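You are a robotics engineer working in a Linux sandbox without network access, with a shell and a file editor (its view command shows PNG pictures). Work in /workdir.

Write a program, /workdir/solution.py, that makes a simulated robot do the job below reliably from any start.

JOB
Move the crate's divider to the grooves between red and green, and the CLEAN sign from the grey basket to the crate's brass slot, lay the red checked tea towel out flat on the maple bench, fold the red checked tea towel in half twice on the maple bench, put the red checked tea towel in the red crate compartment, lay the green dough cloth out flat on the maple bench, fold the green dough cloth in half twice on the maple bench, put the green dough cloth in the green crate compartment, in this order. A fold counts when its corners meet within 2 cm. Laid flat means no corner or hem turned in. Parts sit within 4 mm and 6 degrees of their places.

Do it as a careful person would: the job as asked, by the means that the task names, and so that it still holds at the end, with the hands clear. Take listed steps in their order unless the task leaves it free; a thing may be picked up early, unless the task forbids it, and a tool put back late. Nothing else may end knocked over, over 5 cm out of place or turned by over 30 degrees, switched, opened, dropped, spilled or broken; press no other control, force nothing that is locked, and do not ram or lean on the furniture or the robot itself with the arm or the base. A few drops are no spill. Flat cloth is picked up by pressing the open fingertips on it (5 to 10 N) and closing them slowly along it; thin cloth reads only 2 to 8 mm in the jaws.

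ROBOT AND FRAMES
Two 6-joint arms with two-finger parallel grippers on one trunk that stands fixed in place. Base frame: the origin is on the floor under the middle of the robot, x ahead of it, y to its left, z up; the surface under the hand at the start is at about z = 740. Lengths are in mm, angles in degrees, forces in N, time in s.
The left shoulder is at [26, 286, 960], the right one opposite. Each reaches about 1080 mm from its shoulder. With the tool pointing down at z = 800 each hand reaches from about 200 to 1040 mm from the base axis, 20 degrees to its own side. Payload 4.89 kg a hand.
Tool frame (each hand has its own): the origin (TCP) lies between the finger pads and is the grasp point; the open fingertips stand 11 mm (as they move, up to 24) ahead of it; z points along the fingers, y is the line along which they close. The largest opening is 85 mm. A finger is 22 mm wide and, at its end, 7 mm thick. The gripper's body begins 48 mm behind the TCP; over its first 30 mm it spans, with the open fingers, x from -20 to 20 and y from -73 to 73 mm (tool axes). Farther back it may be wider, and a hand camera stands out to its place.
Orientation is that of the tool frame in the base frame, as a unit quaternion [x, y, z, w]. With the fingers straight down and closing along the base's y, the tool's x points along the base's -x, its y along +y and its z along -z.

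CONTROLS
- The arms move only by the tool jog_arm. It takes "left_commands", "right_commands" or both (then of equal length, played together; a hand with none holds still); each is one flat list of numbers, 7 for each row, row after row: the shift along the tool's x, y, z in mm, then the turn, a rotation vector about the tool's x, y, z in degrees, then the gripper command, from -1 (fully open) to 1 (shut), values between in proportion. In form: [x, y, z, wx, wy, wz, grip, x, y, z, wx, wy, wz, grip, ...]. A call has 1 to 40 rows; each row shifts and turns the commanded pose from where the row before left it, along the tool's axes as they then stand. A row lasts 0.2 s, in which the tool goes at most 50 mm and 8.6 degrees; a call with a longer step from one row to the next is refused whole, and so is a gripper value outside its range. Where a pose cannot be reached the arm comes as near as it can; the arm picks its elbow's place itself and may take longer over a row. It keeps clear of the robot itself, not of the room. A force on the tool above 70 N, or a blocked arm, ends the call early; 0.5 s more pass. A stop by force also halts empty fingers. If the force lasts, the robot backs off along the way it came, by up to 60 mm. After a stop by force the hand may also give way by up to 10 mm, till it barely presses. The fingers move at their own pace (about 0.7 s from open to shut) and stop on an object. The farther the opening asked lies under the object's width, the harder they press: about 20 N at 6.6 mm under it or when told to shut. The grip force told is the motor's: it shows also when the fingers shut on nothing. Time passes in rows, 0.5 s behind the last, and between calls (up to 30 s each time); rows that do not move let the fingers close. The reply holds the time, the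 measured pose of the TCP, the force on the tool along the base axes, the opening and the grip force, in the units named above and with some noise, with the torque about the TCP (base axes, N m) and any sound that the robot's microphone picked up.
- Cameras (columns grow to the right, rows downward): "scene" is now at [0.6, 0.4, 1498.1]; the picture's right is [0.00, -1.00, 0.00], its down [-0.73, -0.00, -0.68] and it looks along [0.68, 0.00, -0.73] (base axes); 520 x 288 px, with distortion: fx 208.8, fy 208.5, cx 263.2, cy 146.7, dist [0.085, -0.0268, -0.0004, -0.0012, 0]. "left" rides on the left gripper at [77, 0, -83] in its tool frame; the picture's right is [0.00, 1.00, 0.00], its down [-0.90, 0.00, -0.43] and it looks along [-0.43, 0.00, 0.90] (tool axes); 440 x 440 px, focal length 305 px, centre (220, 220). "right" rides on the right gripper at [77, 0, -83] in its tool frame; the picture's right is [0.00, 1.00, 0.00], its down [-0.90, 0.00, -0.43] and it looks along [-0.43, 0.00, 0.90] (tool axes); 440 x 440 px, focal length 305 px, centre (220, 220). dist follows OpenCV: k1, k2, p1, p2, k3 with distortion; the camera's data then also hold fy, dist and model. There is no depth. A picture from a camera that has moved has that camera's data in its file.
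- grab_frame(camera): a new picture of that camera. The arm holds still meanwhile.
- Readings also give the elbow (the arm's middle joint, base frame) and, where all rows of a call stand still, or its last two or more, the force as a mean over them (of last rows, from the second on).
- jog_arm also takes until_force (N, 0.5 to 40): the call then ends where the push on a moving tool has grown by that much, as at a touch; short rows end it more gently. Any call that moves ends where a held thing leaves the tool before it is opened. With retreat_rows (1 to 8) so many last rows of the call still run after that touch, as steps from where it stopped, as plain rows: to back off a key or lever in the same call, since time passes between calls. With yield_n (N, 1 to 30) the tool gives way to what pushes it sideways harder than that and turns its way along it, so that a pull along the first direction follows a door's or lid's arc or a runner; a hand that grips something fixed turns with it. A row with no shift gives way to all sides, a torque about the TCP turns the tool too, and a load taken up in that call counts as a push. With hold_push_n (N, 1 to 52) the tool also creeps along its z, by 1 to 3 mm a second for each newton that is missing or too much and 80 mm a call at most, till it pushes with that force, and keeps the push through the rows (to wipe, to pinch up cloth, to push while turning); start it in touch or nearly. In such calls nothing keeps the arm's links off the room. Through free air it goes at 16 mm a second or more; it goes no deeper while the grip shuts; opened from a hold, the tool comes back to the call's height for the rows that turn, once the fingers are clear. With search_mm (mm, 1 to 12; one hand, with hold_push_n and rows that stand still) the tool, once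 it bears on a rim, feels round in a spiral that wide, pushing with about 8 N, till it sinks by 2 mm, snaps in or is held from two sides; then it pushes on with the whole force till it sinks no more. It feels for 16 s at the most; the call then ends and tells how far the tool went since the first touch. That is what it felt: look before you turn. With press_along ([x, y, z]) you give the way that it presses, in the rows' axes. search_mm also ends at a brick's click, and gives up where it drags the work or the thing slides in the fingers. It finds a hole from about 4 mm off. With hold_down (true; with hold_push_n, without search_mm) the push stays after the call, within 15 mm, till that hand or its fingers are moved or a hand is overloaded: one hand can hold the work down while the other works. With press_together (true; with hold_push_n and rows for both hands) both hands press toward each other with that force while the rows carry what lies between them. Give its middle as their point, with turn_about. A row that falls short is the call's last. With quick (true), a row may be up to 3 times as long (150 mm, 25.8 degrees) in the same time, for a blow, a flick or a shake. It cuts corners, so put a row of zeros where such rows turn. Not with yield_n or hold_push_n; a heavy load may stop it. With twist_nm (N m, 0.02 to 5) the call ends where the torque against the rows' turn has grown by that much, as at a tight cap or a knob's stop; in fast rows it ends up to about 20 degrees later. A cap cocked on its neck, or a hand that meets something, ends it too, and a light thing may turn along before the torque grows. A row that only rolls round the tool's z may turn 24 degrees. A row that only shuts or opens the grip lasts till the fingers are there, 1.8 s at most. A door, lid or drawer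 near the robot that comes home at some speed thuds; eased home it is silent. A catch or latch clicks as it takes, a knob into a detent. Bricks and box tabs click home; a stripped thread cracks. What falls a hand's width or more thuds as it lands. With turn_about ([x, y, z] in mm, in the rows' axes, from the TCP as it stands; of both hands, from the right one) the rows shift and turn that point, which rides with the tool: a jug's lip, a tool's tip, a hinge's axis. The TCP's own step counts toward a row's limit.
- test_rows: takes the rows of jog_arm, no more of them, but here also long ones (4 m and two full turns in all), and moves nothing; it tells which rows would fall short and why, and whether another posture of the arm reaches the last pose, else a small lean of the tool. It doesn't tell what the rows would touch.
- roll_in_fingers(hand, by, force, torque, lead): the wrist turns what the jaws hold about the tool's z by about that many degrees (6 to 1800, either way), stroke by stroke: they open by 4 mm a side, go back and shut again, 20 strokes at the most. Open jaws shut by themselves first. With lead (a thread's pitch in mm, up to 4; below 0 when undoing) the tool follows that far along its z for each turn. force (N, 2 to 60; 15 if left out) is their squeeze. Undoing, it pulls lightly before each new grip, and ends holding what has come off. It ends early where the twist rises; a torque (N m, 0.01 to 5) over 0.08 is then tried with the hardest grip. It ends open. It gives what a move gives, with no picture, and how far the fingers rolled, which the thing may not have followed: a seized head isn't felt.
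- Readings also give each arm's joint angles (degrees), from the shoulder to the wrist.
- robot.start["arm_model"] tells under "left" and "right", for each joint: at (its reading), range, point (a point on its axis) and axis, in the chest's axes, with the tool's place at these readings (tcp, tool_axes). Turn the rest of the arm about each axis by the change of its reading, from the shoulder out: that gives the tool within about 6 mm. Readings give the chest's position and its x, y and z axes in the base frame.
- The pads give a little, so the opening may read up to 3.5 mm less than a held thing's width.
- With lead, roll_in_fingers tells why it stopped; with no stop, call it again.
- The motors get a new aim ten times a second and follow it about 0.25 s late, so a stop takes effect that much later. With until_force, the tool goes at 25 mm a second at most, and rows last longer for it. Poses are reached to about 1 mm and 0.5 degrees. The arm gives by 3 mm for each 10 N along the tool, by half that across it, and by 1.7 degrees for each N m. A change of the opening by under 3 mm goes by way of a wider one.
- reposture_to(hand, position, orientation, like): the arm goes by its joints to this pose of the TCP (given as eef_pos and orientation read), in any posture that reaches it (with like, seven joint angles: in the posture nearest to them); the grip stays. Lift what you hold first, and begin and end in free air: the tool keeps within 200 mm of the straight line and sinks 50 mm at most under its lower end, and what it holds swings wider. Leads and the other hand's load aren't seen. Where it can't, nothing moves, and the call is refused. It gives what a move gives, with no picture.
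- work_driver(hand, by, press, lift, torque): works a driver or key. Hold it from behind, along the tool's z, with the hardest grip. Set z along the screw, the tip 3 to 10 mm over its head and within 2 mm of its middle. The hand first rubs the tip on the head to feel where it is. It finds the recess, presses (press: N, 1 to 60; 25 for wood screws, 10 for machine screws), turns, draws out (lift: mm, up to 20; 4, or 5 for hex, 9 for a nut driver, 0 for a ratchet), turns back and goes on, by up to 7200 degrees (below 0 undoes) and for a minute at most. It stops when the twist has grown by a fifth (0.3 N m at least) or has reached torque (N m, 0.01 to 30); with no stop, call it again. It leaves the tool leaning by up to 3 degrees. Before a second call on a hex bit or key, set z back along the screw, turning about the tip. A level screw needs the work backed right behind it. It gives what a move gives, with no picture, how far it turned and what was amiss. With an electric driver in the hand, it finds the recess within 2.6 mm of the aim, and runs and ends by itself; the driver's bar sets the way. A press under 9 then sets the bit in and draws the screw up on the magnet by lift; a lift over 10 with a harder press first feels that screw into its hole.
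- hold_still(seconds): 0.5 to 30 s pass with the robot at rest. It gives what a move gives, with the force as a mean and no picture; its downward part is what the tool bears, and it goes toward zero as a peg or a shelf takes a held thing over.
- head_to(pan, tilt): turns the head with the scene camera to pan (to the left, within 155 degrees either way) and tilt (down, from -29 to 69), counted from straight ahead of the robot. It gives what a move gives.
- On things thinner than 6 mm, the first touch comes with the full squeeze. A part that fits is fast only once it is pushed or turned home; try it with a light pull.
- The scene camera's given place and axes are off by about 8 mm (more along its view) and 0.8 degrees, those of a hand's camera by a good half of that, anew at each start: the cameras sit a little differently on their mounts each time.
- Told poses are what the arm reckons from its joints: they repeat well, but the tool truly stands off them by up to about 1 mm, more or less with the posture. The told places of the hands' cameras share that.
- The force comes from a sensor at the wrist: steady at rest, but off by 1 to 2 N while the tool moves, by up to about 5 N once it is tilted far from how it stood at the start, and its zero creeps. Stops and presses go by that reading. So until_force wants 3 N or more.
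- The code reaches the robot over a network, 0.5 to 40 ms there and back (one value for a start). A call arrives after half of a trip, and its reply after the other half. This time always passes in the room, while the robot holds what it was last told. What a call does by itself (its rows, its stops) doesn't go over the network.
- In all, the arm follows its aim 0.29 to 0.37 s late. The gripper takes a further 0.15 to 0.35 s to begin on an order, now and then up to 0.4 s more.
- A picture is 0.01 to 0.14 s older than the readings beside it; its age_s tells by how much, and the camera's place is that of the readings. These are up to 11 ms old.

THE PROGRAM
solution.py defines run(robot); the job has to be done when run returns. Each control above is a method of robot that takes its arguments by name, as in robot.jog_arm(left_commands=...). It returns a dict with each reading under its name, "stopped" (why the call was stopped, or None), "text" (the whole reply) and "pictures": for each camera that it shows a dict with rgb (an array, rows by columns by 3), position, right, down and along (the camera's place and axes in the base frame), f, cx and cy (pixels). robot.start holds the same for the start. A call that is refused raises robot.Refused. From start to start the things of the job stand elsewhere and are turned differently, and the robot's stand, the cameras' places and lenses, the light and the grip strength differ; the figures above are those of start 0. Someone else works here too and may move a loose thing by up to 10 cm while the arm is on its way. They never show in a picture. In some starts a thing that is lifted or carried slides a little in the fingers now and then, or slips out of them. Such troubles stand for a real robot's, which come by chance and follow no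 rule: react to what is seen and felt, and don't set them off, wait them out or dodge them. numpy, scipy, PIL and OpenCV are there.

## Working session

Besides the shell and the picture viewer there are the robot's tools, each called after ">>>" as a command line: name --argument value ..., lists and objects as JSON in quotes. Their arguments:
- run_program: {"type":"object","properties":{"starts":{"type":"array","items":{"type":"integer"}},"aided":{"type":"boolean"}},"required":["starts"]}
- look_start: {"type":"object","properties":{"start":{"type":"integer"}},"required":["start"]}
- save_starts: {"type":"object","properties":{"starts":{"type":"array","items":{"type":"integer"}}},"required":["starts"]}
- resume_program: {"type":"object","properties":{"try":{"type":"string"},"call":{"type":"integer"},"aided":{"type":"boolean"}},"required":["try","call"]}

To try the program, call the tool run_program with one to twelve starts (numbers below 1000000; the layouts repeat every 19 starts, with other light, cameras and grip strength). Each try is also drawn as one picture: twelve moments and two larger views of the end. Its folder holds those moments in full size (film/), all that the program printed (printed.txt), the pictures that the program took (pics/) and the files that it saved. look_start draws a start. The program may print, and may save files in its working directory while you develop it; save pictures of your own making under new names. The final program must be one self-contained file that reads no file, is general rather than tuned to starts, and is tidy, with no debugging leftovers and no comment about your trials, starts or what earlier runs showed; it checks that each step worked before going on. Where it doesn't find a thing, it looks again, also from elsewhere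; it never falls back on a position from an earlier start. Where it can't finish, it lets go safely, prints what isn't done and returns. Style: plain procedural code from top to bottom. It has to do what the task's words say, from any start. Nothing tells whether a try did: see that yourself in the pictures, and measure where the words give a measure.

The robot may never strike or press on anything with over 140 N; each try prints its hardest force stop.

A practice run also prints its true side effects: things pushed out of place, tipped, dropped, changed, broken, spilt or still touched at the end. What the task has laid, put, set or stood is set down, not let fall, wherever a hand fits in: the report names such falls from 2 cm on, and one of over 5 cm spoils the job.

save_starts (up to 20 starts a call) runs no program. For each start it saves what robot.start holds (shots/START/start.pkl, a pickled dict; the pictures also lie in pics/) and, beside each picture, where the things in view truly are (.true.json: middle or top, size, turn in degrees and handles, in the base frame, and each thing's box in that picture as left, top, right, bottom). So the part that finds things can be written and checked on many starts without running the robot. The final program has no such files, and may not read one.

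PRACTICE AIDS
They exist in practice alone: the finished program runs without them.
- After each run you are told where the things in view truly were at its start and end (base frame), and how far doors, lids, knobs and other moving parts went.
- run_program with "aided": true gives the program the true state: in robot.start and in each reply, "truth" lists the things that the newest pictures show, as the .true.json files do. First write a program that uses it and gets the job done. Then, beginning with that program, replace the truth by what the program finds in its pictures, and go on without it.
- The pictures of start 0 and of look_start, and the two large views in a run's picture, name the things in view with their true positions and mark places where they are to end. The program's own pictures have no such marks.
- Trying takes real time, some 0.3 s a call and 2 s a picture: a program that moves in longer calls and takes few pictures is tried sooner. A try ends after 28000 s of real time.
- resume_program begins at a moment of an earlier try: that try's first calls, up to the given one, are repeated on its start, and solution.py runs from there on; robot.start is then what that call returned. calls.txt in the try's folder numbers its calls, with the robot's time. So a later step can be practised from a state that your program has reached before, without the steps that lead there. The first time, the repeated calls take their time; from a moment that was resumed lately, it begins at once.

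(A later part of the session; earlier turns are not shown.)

```bash
cd /workdir && cat src/a_motion.py src/b_vision.py; cat mk.sh one.sh; cat exp/e34.py exp/e29.py exp/c4.py exp/dbg.py
```

```text
"""Refit the linen crate (divider, CLEAN sign), then lay out, fold and stow two cloths."""
import itertools

import cv2
import numpy as np
from scipy import ndimage, optimize
from scipy.spatial.transform import Rotation

HANDS = ("left", "right")
UP = np.array([0.0, 0.0, 1.0])
OPEN = 85.0
BENCH = 740.0
CLEAR = 880.0
TIPS = 24.0
CAMERA = np.array([77.0, 0.0, -83.0])
state = {}


# ---------------------------------------------------------------- geometry

def unit(v):
    return np.asarray(v, float) / max(np.linalg.norm(v), 1e-9)


def way(angle):
    """Level unit vector for a heading in degrees."""
    return np.array([np.cos(np.radians(angle)), np.sin(np.radians(angle))])


def heading(v):
    return float(np.degrees(np.arctan2(v[1], v[0])))


def wrap(angle):
    return (angle + 180.0) % 360.0 - 180.0


def across(v):
    return np.array([-v[1], v[0]])


def at(xy, z):
    return np.array([xy[0], xy[1], z], float)


def gap(a, b):
    return float(np.linalg.norm(np.subtract(a, b)))


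def world(place, points):
    """Base coordinates of level points given in the axes of a place (x, y, heading)."""
    return place[:2] + np.asarray(points, float) @ np.array([way(place[2]), way(place[2] + 90)])


def local(place, points):
    return (np.asarray(points, float) - place[:2]) @ np.array([way(place[2]), way(place[2] + 90)]).T


def turn(vector):
    """Rotation matrix of a rotation vector in degrees."""
    return cv2.Rodrigues(np.radians(np.asarray(vector, float)))[0]


def turn_between(first, second):
    """Rotation vector in degrees, in the axes of the first orientation, that leads to the second."""
    return Rotation.from_matrix(first.T @ second).as_rotvec(degrees=True)


def leaning(lean, toward):
    """Rotation that leans downward fingers toward a heading."""
    return turn(at(way(toward - 90) * lean, 0))


def tool(yaw=0.0, lean=0.0):
    """Orientation of a hand whose camera faces a heading and whose fingers lean the same way."""
    return leaning(lean, yaw) @ turn(UP * yaw) @ np.diag([-1.0, 1.0, -1.0])


# ---------------------------------------------------------------- the arms' reach

def measure_arm(model, chest):
    """Link lengths of one arm, from the model that the robot tells."""
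    point, axis, tcp = np.array(model["point"]), np.array(model["axis"]), np.array(model["tcp"])

    def link(a, b):
        return np.linalg.norm(np.cross(b - a, axis[1]))

    wrist = point[5] + axis[5] * ((tcp - point[5]) @ axis[5])
    return {"base": point[0] + chest, "upper": link(point[1], point[3]), "fore": link(point[3], point[4]),
            "aside": (wrist - point[0]) @ axis[1], "wrist": link(point[4], wrist), "hand": gap(wrist, tcp)}


def posture(hand, position, orientation):
    """The wrist's roll at a pose, and how many mm of reach the arm has to spare."""
    arm = state["arms"][hand]
    fingers = orientation[:, 2]
    wrist = position - arm["hand"] * fingers
    out = wrist - arm["base"]
    radius = np.hypot(out[0], out[1])
    swing = heading(out) - np.degrees(np.arcsin(np.clip(arm["aside"] / radius, -1, 1)))
    ahead, side = at(way(swing), 0), at(way(swing + 90), 0)
    link = unit(ahead * -fingers[2] + UP * (fingers @ ahead))
    length = gap(wrist - arm["wrist"] * link - arm["aside"] * side, arm["base"])
    roll = np.degrees(np.arctan2(-orientation[:, 1] @ link, -orientation[:, 0] @ link))
    spare = min(arm["upper"] + arm["fore"] - 8 - length, length - 180, radius - abs(arm["aside"]) - 90,
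                (168 - abs(roll)) * 5, (0.9 - abs(fingers @ side)) * 1000)
    return {"spare": spare, "roll": roll}


def spare(hand, position, orientation):
    return posture(hand, position, orientation)["spare"]


def bearing(hand, xy):
    """Heading from the arm's base to a place."""
    return heading(np.asarray(xy)[:2] - state["arms"][hand]["base"][:2])


def sweep(hand, start, goal, count):
    """Poses from one pose to another, along which the wrist rolls the way that its range allows."""
    rolls = [posture(hand, *end)["roll"] for end in (start, goal)]
    poses = []
    for part in np.linspace(0, 1, count + 1)[1:]:
        position = start[0] + (goal[0] - start[0]) * part
        fingers = unit(start[1][:, 2] + (goal[1][:, 2] - start[1][:, 2]) * part)
        facing = leaning(np.degrees(np.arccos(min(-fingers[2], 1))), heading(fingers)) @ tool()
        excess = posture(hand, position, facing)["roll"] - (rolls[0] + (rolls[1] - rolls[0]) * part)
        poses.append((position, facing @ turn(UP * excess)))
    return poses


# ---------------------------------------------------------------- moving

def pose(hand):
    reply = state["reply"]
    return np.array(reply[hand + "_eef_pos"], float), Rotation.from_quat(reply[hand + "_orientation"]).as_matrix()


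def opening(hand):
    return state["reply"][hand + "_opening"]


def force(hand):
    return np.array(state["reply"][hand + "_wrist_force"], float)


def grip_value(width):
    return float(np.clip(1 - 2 * width / OPEN, -1, 1))


def play(rows, **options):
    """Send rows for one or both hands, in as many calls as they need. Tells why it stopped, or None."""
    for first in range(0, max(map(len, rows.values())), 40):
        commands = {hand + "_commands": [float(x) for row in some[first:first + 40] for x in row]
                    for hand, some in rows.items()}
        state["reply"] = state["robot"].jog_arm(**commands, **options)
        if state["reply"]["stopped"]:
            return state["reply"]["stopped"]
        if "out of reach" in state["reply"]["text"]:
            return "out of reach"
    return None


def move(paths, speed=240.0, rest=0, **options):
    """Lead hands together through waypoints (position, orientation, opening); None keeps a value."""
    now = {hand: pose(hand) for hand in paths}
    rows = {hand: [] for hand in paths}
    for index in range(max(map(len, paths.values()))):
        legs, count = {}, 0
        for hand, path in paths.items():
            position, orientation, width = path[index] if index < len(path) else (None, None, None)
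            here, facing = now[hand]
            position = here if position is None else position
            orientation = facing if orientation is None else orientation
            spin = turn_between(facing, orientation)
            legs[hand] = (position - here, facing, spin)
            now[hand] = (position, orientation)
            if width is not None and width != state["width"][hand]:
                state["width"][hand], count = width, max(count, 1)
            need = max(gap(position, here) / (0.2 * speed), np.linalg.norm(spin) / 8.4)
            count = max(count, int(np.ceil(need - 1e-3)))
        for hand, (shift, facing, spin) in legs.items():
            for step in range(count):
                axes = facing @ turn(spin * step / count)
                rows[hand].append([*(axes.T @ shift / count), *(spin / count), grip_value(state["width"][hand])])
    for hand in paths:
        rows[hand] += [[0.0] * 6 + [grip_value(state["width"][hand])]] * rest
    return play(rows, **options)


def set_jaws(widths, steps=1, rest=2, **options):
    """Bring the fingers of hands that stand still to new openings, over a number of rows."""
    rows = {}
    for hand, width in widths.items():
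        ramp = list(np.linspace(state["width"][hand], width, steps + 1)[1:]) + [width] * rest
        rows[hand] = [[0.0] * 6 + [grip_value(w)] for w in ramp]
        state["width"][hand] = width
    return play(rows, **options)


def slipped(stop):
    return bool(stop) and "left the tool" in stop


def travel(goals, width=None, height=CLEAR, rest=0):
    """Take hands through free air to poses (position, orientation)."""
    for _ in range(3):
        ends, count = {}, 1
        for hand, (position, orientation) in goals.items():
            here, facing = pose(hand)
            ends[hand] = (at(here, max(here[2], height)), facing), (at(position, max(position[2], height)), orientation)
            turns = [facing] + [facing for _, facing in sweep(hand, *ends[hand], 6)]
            spin = 6 * max(np.linalg.norm(turn_between(a, b)) for a, b in zip(turns, turns[1:]))
            count = max(count, int(np.ceil(max(spin / 8.1, gap(ends[hand][0][0], ends[hand][1][0]) / 47))))
        paths = {hand: [(*ends[hand][0], None)] + [(*step, width) for step in sweep(hand, *ends[hand], count) + [goal]]
                 for hand, goal in goals.items()}
        if not slipped(move(paths, rest=rest)):
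            return


def parked(hand):
    return at((430, 400 if hand == "left" else -400), 1130), tool()


def wake(robot):
    """Note what the robot tells of itself at the start."""
    start = robot.start
    state.clear()
    state.update(robot=robot, reply=start, width={hand: OPEN for hand in HANDS}, filled=False, lay=180, rumpled=[],
                 mounts={camera: np.zeros(6) for camera in (*HANDS, "scene")})
    state["arms"] = {hand: measure_arm(start["arm_model"][hand], np.array(start["chest position"]))
                     for hand in HANDS}



# ---------------------------------------------------------------- cameras

def lens(picture):
    matrix = np.array([[picture["f"], 0, picture["cx"]], [0, picture.get("fy", picture["f"]), picture["cy"]], [0, 0, 1]])
    return matrix, np.array(picture.get("dist", np.zeros(5)), float)


def axes_of(picture):
    return np.array([picture["right"], picture["down"], picture["along"]], float).T


def project(picture, points):
    """Pixels at which points of the base frame show; far outside the picture for those behind it."""
    seen = (np.asarray(points, float) - picture["position"]) @ axes_of(picture)
    matrix, (k1, k2, p1, p2, k3) = lens(picture)
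    depth = np.maximum(seen[..., 2], 1e-3)
    x, y = seen[..., 0] / depth, seen[..., 1] / depth
    r = np.minimum(x * x + y * y, 2.6)
    swell = 1 + r * (k1 + r * (k2 + r * k3))
    x, y = x * swell + 2 * p1 * x * y + p2 * (r + 2 * x * x), y * swell + p1 * (r + 2 * y * y) + 2 * p2 * x * y
    pixels = np.stack([x * matrix[0, 0] + matrix[0, 2], y * matrix[1, 1] + matrix[1, 2]], axis=-1) - 0.5
    return np.where(seen[..., 2:] > 1, np.clip(pixels, -1e4, 1e4), -1e4)


def rays(picture, pixels):
    flat = cv2.undistortPoints(np.reshape(np.asarray(pixels, float) + 0.5, (-1, 1, 2)), *lens(picture))[:, 0]
    return np.column_stack([flat, np.ones(len(flat))]) @ axes_of(picture).T


def on_level(picture, pixels, z):
    """Places (x, y) at height z that show at these pixels."""
    out = rays(picture, pixels)
    return np.array(picture["position"][:2]) + out[:, :2] * (z - picture["position"][2]) / np.minimum(out[:, 2:], -1e-3)


def sample(picture, points, image=None):
    """Values of the picture, or of an image made from it, at a table of points; zero outside."""
    pixels = project(picture, points).astype(np.float32)
    return cv2.remap(picture["rgb"] if image is None else image, pixels[..., 0], pixels[..., 1], cv2.INTER_LINEAR)


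def grid(middle, reach, z, step):
    """Square table of level points; its rows run along x and its columns along y."""
    offsets = np.arange(-reach, reach + step / 2, step)
    x, y = np.meshgrid(middle[0] + offsets, middle[1] + offsets, indexing="ij")
    return np.stack([x, y, np.full_like(x, z)], axis=-1)


def remounted(picture, error):
    """The picture with its camera shifted and turned in its own axes."""
    axes = axes_of(picture)
    right, down, along = (axes @ turn(error[3:])).T
    return {**picture, "position": picture["position"] + axes @ error[:3], "right": right, "down": down, "along": along}


def photo(camera):
    return remounted(state["robot"].grab_frame(camera=camera)["pictures"][camera], state["mounts"][camera])


def viewpoint(hand, target, distance, swing=0.0):
    """Pose from which a hand's camera sees a point clear of the fingers, as steeply as the arm allows."""
    outward = bearing(hand, target)
    yaw = outward + swing
    for tilt in range(0, 61, 5):
        orientation = leaning(tilt, outward) @ tool(yaw, -17)
        position = target - orientation @ (CAMERA + distance * unit([-0.29, 0, 0.96]))
        if spare(hand, position, orientation) > 12:
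            break
    return position, orientation


def look(hand, target, distance, swing=0.0):
    travel({hand: viewpoint(hand, target, distance, swing)}, OPEN, rest=2)
    return photo(hand)
#!/bin/bash
cd /workdir; cat src/*.py exp/dbg.py exp/c4.py exp/$1.py > solution.py; python3 -m pyflakes solution.py 2>/dev/null | grep undefined; python3 -c "import ast;ast.parse(open('solution.py').read())"
#!/bin/bash
for d in $(ls -d /workdir/runs/$(printf %03d $1)_* | sort -V); do echo "${d##*start}: $(grep -h '^==\|^##\|^Stopped\|Error' $d/log.txt | sed -E "s/ #[0-9]+ t=[0-9]+//; s/^== //; s/(F1|F2|ST) (dou|tea)/\1/; s/'//g; s/ST True .* S /ST S/; s/ top .*//; s/far\(/f(/; s/near\(/n(/" | tr '\n' '|' | cut -c1-${2:-900})"; done
@guarded
def run(robot):
    robot=dwake(robot); D['verbose']=False; watch()
    f=follow
    def g(steps,speed,**k):
        r=f(steps,speed,**k); w=sys._getframe(1).f_code.co_name
        if w=='lay_out' and speed in(180,90): print('  lay',speed,[opening(h) for h in steps[0]],r)
        return r
    globals()['follow']=g
    isf=is_folded
    def h(c,cloth,folds,lee):
        r=isf(c,cloth,folds,lee)
        if state['reply']['clock']>400 and not r and lee<20: raise RuntimeError('time cap')
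        return r
    globals()['is_folded']=h
    capped(5)
    survey(); plan_room(); slide('crate',state['aside']['crate']); measure_edge()
    put_away(TOWEL); put_away(DOUGH_CLOTH)
real_run=run
@guarded
def run(robot):
    robot=dwake(robot); D['verbose']=False; watch(); spy('ease_divider_in','feel_sign_in','is_seated','find_plate','take')
    f=follow
    def g(steps,speed,**k):
        r=f(steps,speed,**k); w=sys._getframe(1).f_code.co_name
        if w=='carry' and speed==120: snap('right'); snap('scene'); print('  hang',opening('right'))
        if w=='clamp': snap('right')
        return r
    globals()['follow']=g
    real_run(robot)
K={'inset':45}
def C(cloth): return np.array(T(cloth['name'])['own_corners'])
def spread(cloth):
    c=C(cloth); return round(max(gap(a,b) for a in c for b in c))
def seed(): return int(abs(sum(state['robot'].start['left_eef_pos'])*10))
def v3(v): return '(%d,%d,%d)'%tuple(np.round(v))
def head(tag,cloth): return '== %s %s #%d t=%.0f'%(tag,cloth['name'][:3],D['calls'],state['reply']['clock'])
def order(cloth):
    c=C(cloth); i=np.argsort(c[:,0]); n=sorted(i[:2],key=lambda k:c[k,1]); f=sorted(i[2:],key=lambda k:c[k,1])
    state['order']=[int(k) for k in (f[0],f[1],n[1],n[0])]
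def layers(cloth):
    c=C(cloth)[state['order']]; return 'far%s near%s tb%s'%(v3(c[1]-c[0]),v3(c[2]-c[3]),v3((c[3]+c[2]-c[0]-c[1])/2))
def tr(tag,cloth,cam='right'):
    snap(cam); print('==   ',tag,'#%d'%D['calls'],*[v3(c-(0,0,740)) for c in C(cloth)[state['order']]],'S',spread(cloth),[opening(h) for h in HANDS])
def sd(r): return r is not None and ' '.join('%d'%x for x in sides_of(r))
def watch():
    def after(name,g):
        f=globals()[name]
        def w(*a,**k):
            r=f(*a,**k)
            try:
                if D['truth']: g(r,*a)
                elif name not in('see','pinch'): print('== %s #%d t=%.0f'%(name,D['calls'],state['reply']['clock']),sd(r) if isinstance(r,np.ndarray) else r)
            except Exception as e: print('## watch',name,repr(e))
            return r
        globals()[name]=w
    def seen(o,cloth,dist):
        if dist==500 and o is not None: D.setdefault('lays',[]).append('%d/%d%s'%(T(cloth['name'])['lies_open']*100,T(cloth['name'])['top_z']-740,D.pop('op',''))); order(cloth)
    after('see',seen)
    after('pinch',lambda r,g,*a:D.update(op=D.get('op','')+('' if r else 'x')))
    after('lay_flat',lambda r,c:print(head('flat',c),*D.pop('lays')))
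    after('fold_once',lambda r,c,q:print(head('F1',c),sd(r),layers(c).split(' tb')[0]))
    after('jut_out',lambda r,c,q,s,j:print('  J',D['calls'],r is not None and r.round().tolist(),layers(c),spread(c)))
    after('clamp',lambda r,g,n:print('  CL' if r else '== CLAMP FAILED',D['calls'],[opening(h) for h in g]))
    after('fold_again',lambda r,c,q:print(head('F2',c),sd(r),layers(c),'S',spread(c)))
    after('stow',lambda r,c,q:print(head('ST',c),r,layers(c),'S',spread(c),'top',T(c['name'])['top_z']))
    after('peel',lambda r,g:print('== peel',r,[opening(h) for h in g],D.pop('op','')))
    for n in ('move_divider','move_sign','measure_edge','put_back'): after(n,lambda r,n=n:print('  --',n,D['calls'],state['reply']['clock'],state['bench']))
def note(cloth,t,q):
    if D['truth']: c=C(cloth)[state['order']]; print('  AIM',D['calls'],t['right']-q[1],t['left']-q[2],'true-seen',c[:2,:2].mean(0)-t['right'])
def trace_all(cloth):
    f=follow
    def g(steps,speed,**k):
        n=K.get('every',99)
        for i in range(0,len(steps),n):
            f(steps[i:i+n],speed,**k); snap('right'); p,R=pose('right'); c=(C(cloth)[state['order']]-p-R[:,2]*24)@R
            print('   ',sys._getframe(1).f_code.co_name,D['calls'],layers(cloth),'| tool',*[v3(x) for x in c if abs(x[2])<70 and abs(x[1])<70],opening('right'))
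    globals()['follow']=g
def dump_towel():
    for _ in range(3):
        travel({"right": parked("right")}, OPEN); g=basket_grips(find('basket'),TOWEL)
        if pinch(g,42,FLOOR+3): break
    w=state['work']; k=moved(g,state['crate'][:2]+(-40,60))
    follow([over(g,0,0,170),over(moved(g,.6*middle_of(g)+.4*w),0,0,330),over(k,0,0,400),over(k,0,0,370)],200)
    set_jaws({'left':60},rest=0); travel({'left':parked('left')}); k=moved({'right':k['right']},state['crate'][:2]+(0,-30))
    follow([over(k,0,0,480),over(k,0,0,150)],240); set_jaws({'right':60},rest=0)
def capped(n):
    f=edge_grips
    def g(*a):
        if len(D.get('lays',[]))>n: print('== TOO MANY',*D['lays']); raise RuntimeError('cap')
        return f(*a)
    globals()['edge_grips']=g

# ---- development aids
import time, pickle, os, sys
ARM_MODEL={'left': {'at': [14.47, 18.26, 0.0, 79.54, 97.82, 89.97, 14.44], 'range': [[-170.0, 170.0], [-95.0, 112.0], [0.0, 0.0], [2.0, 164.0], [-66.0, 273.0], [-170.0, 170.0], [-175.0, 175.0]], 'point': [[60.0, 420.0, 0.0], [25.5, 286.4, 0.0], [25.5, 286.4, 0.0], [187.2, 380.0, 403.6], [563.2, 282.9, 350.4], [531.5, 160.0, 350.4], [628.4, 134.9, 250.5]], 'axis': [[0.0, 0.0, -1.0], [0.2498, 0.9683, 0.0], [0.0, 0.0, 0.0], [0.2498, 0.9683, 0.0], [-0.2498, -0.9683, 0.0], [0.9683, -0.2498, 0.0005], [-0.0003, 0.0007, 1.0]], 'slides': [False, False, False, False, False, False, False], 'tcp': [628.4, 134.8, 108.4], 'tool_axes': [[-1.0, 0.0005, -0.0003], [0.0005, 1.0, -0.0007], [0.0003, -0.0007, -1.0]]}, 'right': {'at': [-4.58, -6.0, 0.0, 110.67, 104.7, 89.98, -4.6], 'range': [[-170.0, 170.0], [-95.0, 112.0], [0.0, 0.0], [2.0, 164.0], [-66.0, 273.0], [-170.0, 170.0], [-175.0, 175.0]], 'point': [[60.0, -420.0, 0.0], [71.0, -282.4, 0.0], [71.0, -282.4, 0.0], [16.3, -409.5, 422.7], [394.3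, -439.8, 323.4], [404.4, -313.2, 323.4], [504.1, -321.1, 223.4]], 'axis': [[0.0, 0.0, 1.0], [0.0798, 0.9968, 0.0], [0.0, 0.0, 0.0], [0.0798, 0.9968, 0.0], [-0.0798, -0.9968, 0.0], [-0.9968, 0.0798, -0.0004], [0.0004, 0.0002, -1.0]], 'slides': [False, False, False, False, False, False, False], 'tcp': [504.2, -321.1, 81.4], 'tool_axes': [[-1.0, -0.0004, -0.0004], [-0.0004, 1.0, 0.0002], [0.0004, 0.0002, -1.0]]}}
D={'n':0,'calls':0,'truth':{},'t0':time.time(),'verbose':True}
np.set_printoptions(precision=1,suppress=True,linewidth=200)
class Spy:
    def __init__(s,r):
        s.r=r; s.start=dict(r.start); s.Refused=r.Refused
        s.start.setdefault('arm_model',ARM_MODEL); s.keep(s.start)
        if 'left_eef_pos' not in s.start: s.start.update({k:v for k,v in s.hold_still(seconds=0.5).items() if k!='pictures'})
    def keep(s,o):
        for t in o.get('truth') or []: D['truth'][t['name']]=t
    def __getattr__(s,n):
        def f(**k):
            t0=time.time(); o=getattr(s.r,n)(**k); s.keep(o); D['calls']+=1
            if n=='grab_frame':
                c=k['camera']; p=dict(o['pictures'][c]); p['truth']=o.get('truth'); p['cam']=c
                p['poses']={h:pose(h) for h in HANDS}; p['open']={h:opening(h) for h in HANDS}
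                p['state']={a:b for a,b in state.items() if a not in('robot','reply')}
                p['who']=[sys._getframe(i).f_code.co_name for i in (1,2,3)]
                pickle.dump(p,open('p%03d_%s.pkl'%(D['calls'],c),'wb'))
                if D['verbose']: print('  #%d pic %s'%(D['calls'],c))
            elif n=='jog_arm' and (D['verbose'] or o['stopped'] or any('reach' in a for a in o)):
                hs=[h for h in HANDS if h+'_commands' in k]
                extra={a:b for a,b in o.items() if not a.startswith(('left_','right_','chest','head','left joints','right joints')) and a not in('text','truth','pictures','clock','stopped')}
                print('  #%d jog %dr %.0fs t=%.0f'%(D['calls'],len(k[hs[0]+'_commands'])//7,time.time()-t0,o['clock']),*['%s %s F%s o%s g%s'%(h[0],o[h+'_eef_pos'],o[h+'_wrist_force'],o[h+'_opening'],o[h+'_gripper_force']) for h in hs],(o['stopped'] or '')[:70],[a[:50] for a in extra if not a.startswith('stopped')] or '')
            return o
        return f
def dwake(robot):
    robot=Spy(robot); wake(robot)
    for h in HANDS: state['width'][h]=0.0 if robot.start[h+'_gripper_force']>3 else min(85,robot.start[h+'_opening'])
    return robot
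def T(n):
    return [v for k,v in D['truth'].items() if n in k][0]
def snap(c): return state['robot'].grab_frame(camera=c)['pictures'][c]
def tell(n):
    if D['truth']: print('  TRUTH',{k:v for k,v in T(n).items() if k not in('box','corners')})
def variant():
    return int(np.argmin([gap(p,state['robot'].start['left_eef_pos']) for p in [[628.4, 134.8, 1068.5], [600.3, 233.2, 1030.5], [543.5, 136.8, 1027.5], [630.9, 188.4, 1074.5], [628.2, 204.2, 1002.9], [554.3, 215.7, 988.9], [530.4, 179.8, 995.0], [544.7, 133.7, 1014.6], [544.3, 133.6, 1072.3], [628.3, 208.9, 1020.6], [627.1, 226.9, 1059.6], [540.0, 151.4, 1050.5]]]))
import builtins, json
def print(*a,**k):
    with open('log.txt','a') as f: builtins.print(*a,file=f)
def rec(**k):
    with open('rec.jsonl','a') as f: f.write(json.dumps(k,default=lambda x:np.asarray(x).tolist())+'\n')
def TP(n):
    t=T(n); q=np.array([*t['centre'][:2],t['yaw']-90.]); return at(world(q,({'l':6.5,'b':-6.2}.get(n[0],0),0)),q[2])
def df(a,b): return np.array([*local(b,a[:2]),wrap(a[2]-b[2])])
def spy(*names):
    def short(x):
        if isinstance(x,dict): return 'pic' if 'rgb' in x else '{'+' '.join('%s:%s'%(k,short(v)) for k,v in x.items())[:260]+'}'
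        if isinstance(x,np.ndarray): return ' '.join(str(x).split()) if x.size<=8 else 'arr'
        if isinstance(x,(list,tuple)): return '('+' '.join(short(v) for v in x[:6])+')'
        if callable(x): return ''
        return '%.2f'%x if isinstance(x,(float,np.floating)) else str(x)
    def wrapf(n,f):
        def g(*a,**k):
            r=f(*a,**k); print('> %s #%d t=%.0f'%(n,D['calls'],state['reply']['clock']),short(a)[:110],'->',short(r)); return r
        return g
    for n in names: globals()[n]=wrapf(n,globals()[n])
import traceback
def guarded(f):
    def run(robot):
        try: f(robot)
        except Exception: print('## CRASH',traceback.format_exc()[-900:])
    return run
```

```bash
cd /workdir && diff old/src_059/g_flat.py src/g_flat.py; cat exp/e35.py; cat fv.py uv.py rp.py; ./one.sh 62 500
```

```text
38,39c38,39
< def edge_grips(outline, cloth, lay):
<     """Grips just inside the corners of the outline's truest edge, the heading in which it faces, and the size along it.
---
> def edge_grips(outline, cloth):
>     """Grips on the outline's truest edge, the heading in which it faces, and the size along it.
41c41
<     Best is a whole edge that trailed in the last lay. Failing that, a side edge lets the flaps of that lay fall out."""
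---
>     Best is a whole edge that trailed in the last lay. A rumpled corner is left free, since a pinch would kink it."""
43,55c43,56
<     for first, second in zip(corners, np.roll(corners, -1, axis=0)):
<         along, length = unit(second - first), gap(first, second)
<         facing = heading(along) - 90
<         points = [on_cloth(outline, corner + side * 18 * along + 31 * across(along), across(along))
<                   for corner, side in ((first, 1), (second, -1))]
<         if gap(*points) > (120 if abs(along[1]) > 0.75 else 200):
<             size = cloth["size"][::-1] if length < np.ptp(outline @ across(along)) else cloth["size"]
<             score = 0.5 * min(length, cloth["size"][1]) - sum(abs(angle_at(outline, corner, 30) - 95) for corner in (first, second))
<             if abs(length - size[0]) < 16 and way(facing) @ way(lay) < 0.7:
<                 score += 0.6 * length + 40 * way(facing) @ way(lay + 160)
<             else:
<                 score -= 80 * abs(way(facing) @ way(lay))
<             options.append((score, pair(*points, (-0.3 * along[0], 1)), facing, size))
---
>     for ends in zip(corners, np.roll(corners, -1, axis=0)):
>         along, length = unit(ends[1] - ends[0]), gap(*ends)
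>         rumpled = [any(gap(end, point) < 130 for point in state["rumpled"]) for end in ends]
>         points = [on_cloth(outline, end + side * (78 if free else 18) * along + 31 * across(along), across(along))
>                   for end, side, free in zip(ends, (1, -1), rumpled)]
>         blunt = [abs(angle_at(outline, end, 30) - 93) + 60 * free for end, free in zip(ends, rumpled)]
>         size = cloth["size"][::-1] if length < np.ptp(outline @ across(along)) else cloth["size"]
>         if abs(length - size[0]) < cloth["curl"] and not any(rumpled):
>             score = length + 40 * across(along) @ way(state["lay"]) - sum(blunt)
>         else:
>             score = 0.4 * min(length, cloth["size"][1]) + 70 * any(rumpled) - 2 * min(blunt)
>         score -= 2 * np.linalg.norm(outline - np.mean(ends, axis=0), axis=1).min()
>         if gap(*points) > 120 + 20 * abs(along[0]):
>             options.append((score, pair(*points, (-0.3 * along[0], 1)), heading(along) - 90, size))
78,79c79,80
< def lay_out(grips, facing, size, smooth=False):
<     """Lift a cloth by an edge, draw that edge taut, drag the cloth down on the bench and on request smooth the edge out."""
---
> def lay_out(grips, facing, size, cornered=()):
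>     """Lift a cloth by an edge, draw that taut and drag the cloth down on the bench. Hands at its corners smooth them out."""
82c83,84
<     spin = wrap(90 - heading(line))
---
>     spin, slack = wrap(90 - heading(line)), max(length - np.linalg.norm(line), 0)
>     sag, smooth = min(0.5 * slack, max(380 - drop, 0)), len(grips) == 2 and len(cornered) > 0
84c86
<     middle = state["cloth"] = np.maximum(state["work"], (state["bench"][0] + drop / 2 + 48, -np.inf))
---
>     middle = state["cloth"] = np.maximum(state["work"], (state["bench"][0] + drop / 2 + (48 if smooth else 85), -np.inf))
86,89c88,90
<     follow([over(grips, lay, 0, 0.45 * drop + 50),
<             over(moved(grips, 0.6 * middle_of(grips) + 0.4 * middle, spin / 2), lay, 0, drop + 60),
<             over(goal, lay, -100, drop + 50)], 180, rest=3)
<     slack = length - np.linalg.norm(line)
---
>     follow([over(grips, lay, 0, 0.45 * drop + 50 + 1.5 * sag),
>             over(moved(grips, 0.6 * middle_of(grips) + 0.4 * middle, spin / 2), lay, 0, drop + 60 + sag),
>             over(goal, lay, -100, drop + 50 + sag)], 180, rest=3)
91c92
<         step = over(moved(goal, middle, 0, slack), lay, -100, drop + 50)
---
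>         step = over(moved(goal, middle, 0, slack), lay, -100, drop + 50 + sag)
98a100
>     state["rumpled"] = [point + way(lay) * end for hand, (point, _) in goal.items() if hand not in cornered or not smooth]
106,113c108,115
<     """Take a cloth from the basket to the bench."""
<     for _ in range(4):
<         travel({"right": parked("right")})
<         grips = basket_grips(find("basket"), cloth)
<         if grips is None or pinch(grips, 42, FLOOR + 3):
<             break
<     if grips is not None:
<         lay_out(grips, 180, cloth["size"])
---
>     """Take a cloth from the basket to the bench, until the basket stands aside without it."""
>     for _ in range(6):
>         grips = basket_grips(arrange("basket", state["aside"]), cloth)
>         if grips is None:
>             return
>         if pinch(grips, 42, FLOOR + 3):
>             lay_out(grips, 180, cloth["size"])
>     raise RuntimeError(f"the {cloth['name']} does not come out of the basket")
118c120
<     share = 0
---
>     doubled = 0
123,124c125,132
<         elif lies_flat(outline, cloth, np.clip(lays - 3, 0, 12) / 2):
<             return corners_of(outline)
---
>             continue
>         corners = corners_of(outline)
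>         if lies_flat(outline, cloth, np.clip(lays - 3, 0, 12) / 2):
>             return corners
>         doubled = doubled + 1 if area(outline) < 0.65 * np.prod(cloth["size"]) else 0
>         grips, facing, size = (corner_grip if doubled % 4 == 3 else edge_grips)(outline, cloth)
>         if pinch(grips, 46) or pinch(grips, 52):
>             lay_out(grips, facing, size, [hand for hand in grips if min(gap(grips[hand][0], each) for each in corners) < 60])
126,130d133
<             before, share = share, area(outline) / np.prod(cloth["size"])
<             if share < 0.7 and abs(share - before) < 0.05:
<                 (grips, facing, size), share = corner_grip(outline, cloth), 0
<             else:
<                 grips, facing, size = edge_grips(outline, cloth, state["lay"])
132,133c135,136
<             if pinch(grips, 46):
<                 lay_out(grips, facing, size, smooth=len(grips) == 2 and share > 0.6)
---
>             for name in THINGS:
>                 arrange(name, state["aside"])
@guarded
def run(robot):
    robot=dwake(robot); D['verbose']=False; watch()
    ho=holds
    def h(g,**k):
        r=ho(g,**k)
        if not r: print('== nohold',sys._getframe(1).f_code.co_name,sys._getframe(3).f_code.co_name,[opening(x) for x in g],int(pose(list(g)[0])[0][2]-764))
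        return r
    globals()['holds']=h
    eg=edge_grips; force=[1]
    def e(o,c):
        if force and c is TOWEL:
            force.pop(); print('== far',int(sides_of(corners_of(o))[1])); c={**c,'curl':0}
        r=eg(o,c); D['op']='<%d:%d'%(wrap(r[1]),gap(*[p for p,_ in r[0].values()]) if len(r[0])==2 else 0); return r
    globals()['edge_grips']=e
    capped(5)
    survey(); plan_room(); slide('crate',state['aside']['crate']); measure_edge()
    fetch(TOWEL); c=lay_flat(TOWEL); c=fold_once(TOWEL,c)
    if is_folded(c,TOWEL,1,0): fold_again(TOWEL,c)
# fv.py name k cols size RUNS : k-th distinct flatten view, with chosen grips
exec(open('/workdir/lib.py').read())
name=sys.argv[1]; ks=eval(sys.argv[2]); cols=int(sys.argv[3]); size=int(sys.argv[4]); cl=TOWEL if name=='tea' else DOUGH_CLOTH; ims=[]
for spec in sys.argv[5:]:
  run,*ss=map(int,spec.split(','))
  for d in dirs(run):
    if ss and num(d) not in ss: continue
    ps=[p for f in sorted(glob.glob(d+'/p*right.pkl')) for p in [P(f)] if 'see' in p['who'] and (name=='tea')==(not p['state']['filled'])]
    if ps and ps[0]['truth']: ps=[p for p,q in zip(ps,ps[1:]+[None]) if q is None or not TT(q,name) or not TT(p,name) or TT(p,name)['own_corners']!=TT(q,name)['own_corners']]
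    for k in ks:
        if k>=len(ps): ims.append(np.zeros((size,size,3),np.uint8)); continue
        p=ps[k]; state.update(p['state']); p=remounted(p,state['mounts']['right']); t=TT(p,name); p['truth']=[t] if t else []
        o=outline_in(p,cl,state['cloth']); m=(o.min(0)+o.max(0))/2; r=np.ptp(o,axis=0).max()/2+15
        im,px=ortho(p,m,r,744,2*r/size,0)
        g=edge_grips(o,cl)[0]
        for pt,R in g.values():
            for s in (1,-1): cv2.line(im,px(pt+s*26*R[:2,1]+11*R[:2,0]),px(pt+s*26*R[:2,1]-11*R[:2,0]),(0,0,0),3)
        cv2.putText(im,'%d %s'%(num(d),sides_of(corners_of(o)).astype(int)),(3,14),0,.45,(0,0,0),1); ims.append(im)
mont(ims,'/workdir/v/m.png',cols,size)
# uv.py RUN start from to cols size : cloth views of an unaided run (last of each see), seen from above
exec(open('/workdir/lib.py').read())
run=int(sys.argv[1]); cols,size=int(sys.argv[2]),int(sys.argv[3]); ims=[]
for spec in sys.argv[4:]:
  s,a,b=(list(map(int,spec.split(',')))+[0,999])[:3]
  fs=sorted(glob.glob('runs/%03d_start%d/pics/*_right.png'%(run,s))); N=lambda f:int(f.split('/')[-1][:3])
  ps=[dict(json.load(open(f[:-3]+'json')),n=N(f),file=f) for f in fs]
  for p in ps: p['position']=np.array(p['position']); p['m']=on_level(p,[(220,165)],740)[0]
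  ps=[p for p in ps if p['n']>60 and abs(p['m'][1])<230 and p['position'][2]>1080]
  for p,q in zip(ps,ps[1:]+[None]):
    if (q and q['n']-p['n']<=3) or not a<=p['n']<=b: continue
    p['rgb']=cv2.imread(p['file'])[...,::-1].copy(); r=290 if p['position'][2]>1190 else 210
    im,_=ortho(p,p['m']-(55,0),r,744,2*r/size,0); cv2.putText(im,'%d #%d'%(s,p['n']),(3,14),0,.5,(255,0,0),1); ims.append(im)
mont(ims,'/workdir/v/m.png',cols,size)
# rp.py RUN cols size start,from,to ... : raw pictures of an unaided run
import sys,glob,cv2,numpy as np
from mont import mont
run,cols,size=map(int,sys.argv[1:4]); ims=[]
for spec in sys.argv[4:]:
    s,a,b=map(int,spec.split(','))
    for f in sorted(glob.glob('runs/%03d_start%d/pics/*.png'%(run,s))):
        n=f.split('/')[-1]
        if a<=int(n[:3])<=b: im=(255*(cv2.imread(f)/255.)**.8).astype(np.uint8); cv2.putText(im,'%d %s'%(s,n[:5]),(3,20),0,.7,(255,0,0),2); ims.append(im)
mont(ims,'/workdir/v/m.png',cols,size)
109: far 351|flat tea 70/51 84/19<81:153 100/8<-92:381|F1 298 210 301 210 f(-1,12,-7) n(0,8,0)|F2 153 211 148 219 f(-1,10,-2) n(-3,8,4) tb(9,3,3) S 14|
111: far 419|TOO MANY 78/31 78/27<84:151 98/36<-92:378 87/19<-2:372 99/28<-178:376 100/29<-177:382|## CRASH Traceback (most recent call last):|    if len(D.get(lays,[]))>n: print(== TOO MANY,*D[lays]); raise RuntimeError(cap)|RuntimeError: cap|
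112: far 384|flat tea 75/37 87/28<85:182 99/17<-2:242 98/14<177:263 100/7<-85:374|F1 301 207 300 209 f(-6,2,-3) n(-5,7,0)|F2 149 212 146 216 f(-5,3,-2) n(-1,7,-1) tb(-1,5,6) S 11|
113: far 318|flat tea 66/50 79/35<83:162 100/11<87:369|F1 298 208 301 207 f(3,3,-1) n(-4,3,-1)|F2 153 217 144 220 f(1,2,-1) n(-2,5,1) tb(2,-6,6) S 11|
115: far 358|flat tea 67/47 90/22<84:166 100/12<-91:368|F1 295 208 303 210 f(1,4,-6) n(-4,8,-1)|F2 153 214 142 220 f(-1,3,-2) n(-3,8,3) tb(6,-4,4) S 12|
116: far 417|flat tea 80/43 99/15<85:178 100/8<-88:380|F1 297 207 298 208 f(-1,6,-2) n(0,6,-3)|F2 151 209 147 221 f(-1,7,-2) n(-3,3,9) tb(11,4,4) S 15|
123: far 399|flat tea 78/30 84/31<82:156 96/19<177:242 100/11<-88:375|F1 300 211 297 208 f(-2,8,-3) n(0,4,-4)|F2 151 217 144 219 f(0,7,-2) n(-4,5,4) tb(2,-8,4) S 15|
316: far 417|flat tea 79/29 82/34<82:160 100/7<-92:372|F1 298 210 300 210 f(-3,7,0) n(0,9,-4)|F2 154 210 144 222 f(-2,6,-1) n(-3,8,9) tb(12,2,4) S 16|
320: far 301|flat tea 70/43 87/23<83:181 100/7<-90:378|F1 297 207 300 208 f(2,4,-1) n(1,7,-1)|F2 153 223 142 219 f(-1,3,-2) n(-5,8,5) tb(0,-12,4) S 18|
322: far 377|nohold pinch lay_flat [0.0, 0.0] 26|nohold pinch lay_flat [0.0, 0.0] 26|TOO MANY 77/38 87/27<85:177 84/20<-12:251 86/18<-2:257x 90/16<-177:261 98/14<4:259|## CRASH Traceback (most recent call last):|    if len(D.get(lays,[]))>n: print(== TOO MANY,*D[lays]); raise RuntimeError(cap)|RuntimeError: cap|
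329: far 353|flat tea 72/35 79/18<82:140 100/8<-93:378|F1 300 207 301 210 f(-2,4,-5) n(0,8,-1)|F2 156 211 148 221 f(-1,5,-2) n(-4,8,7) tb(14,8,2) S 19|
330: far 374|flat tea 71/48 90/23<83:154 100/8<-89:375|F1 298 210 300 210 f(3,4,-2) n(1,6,-4)|F2 151 219 142 222 f(1,4,-1) n(-4,6,7) tb(2,-7,5) S 13|
```

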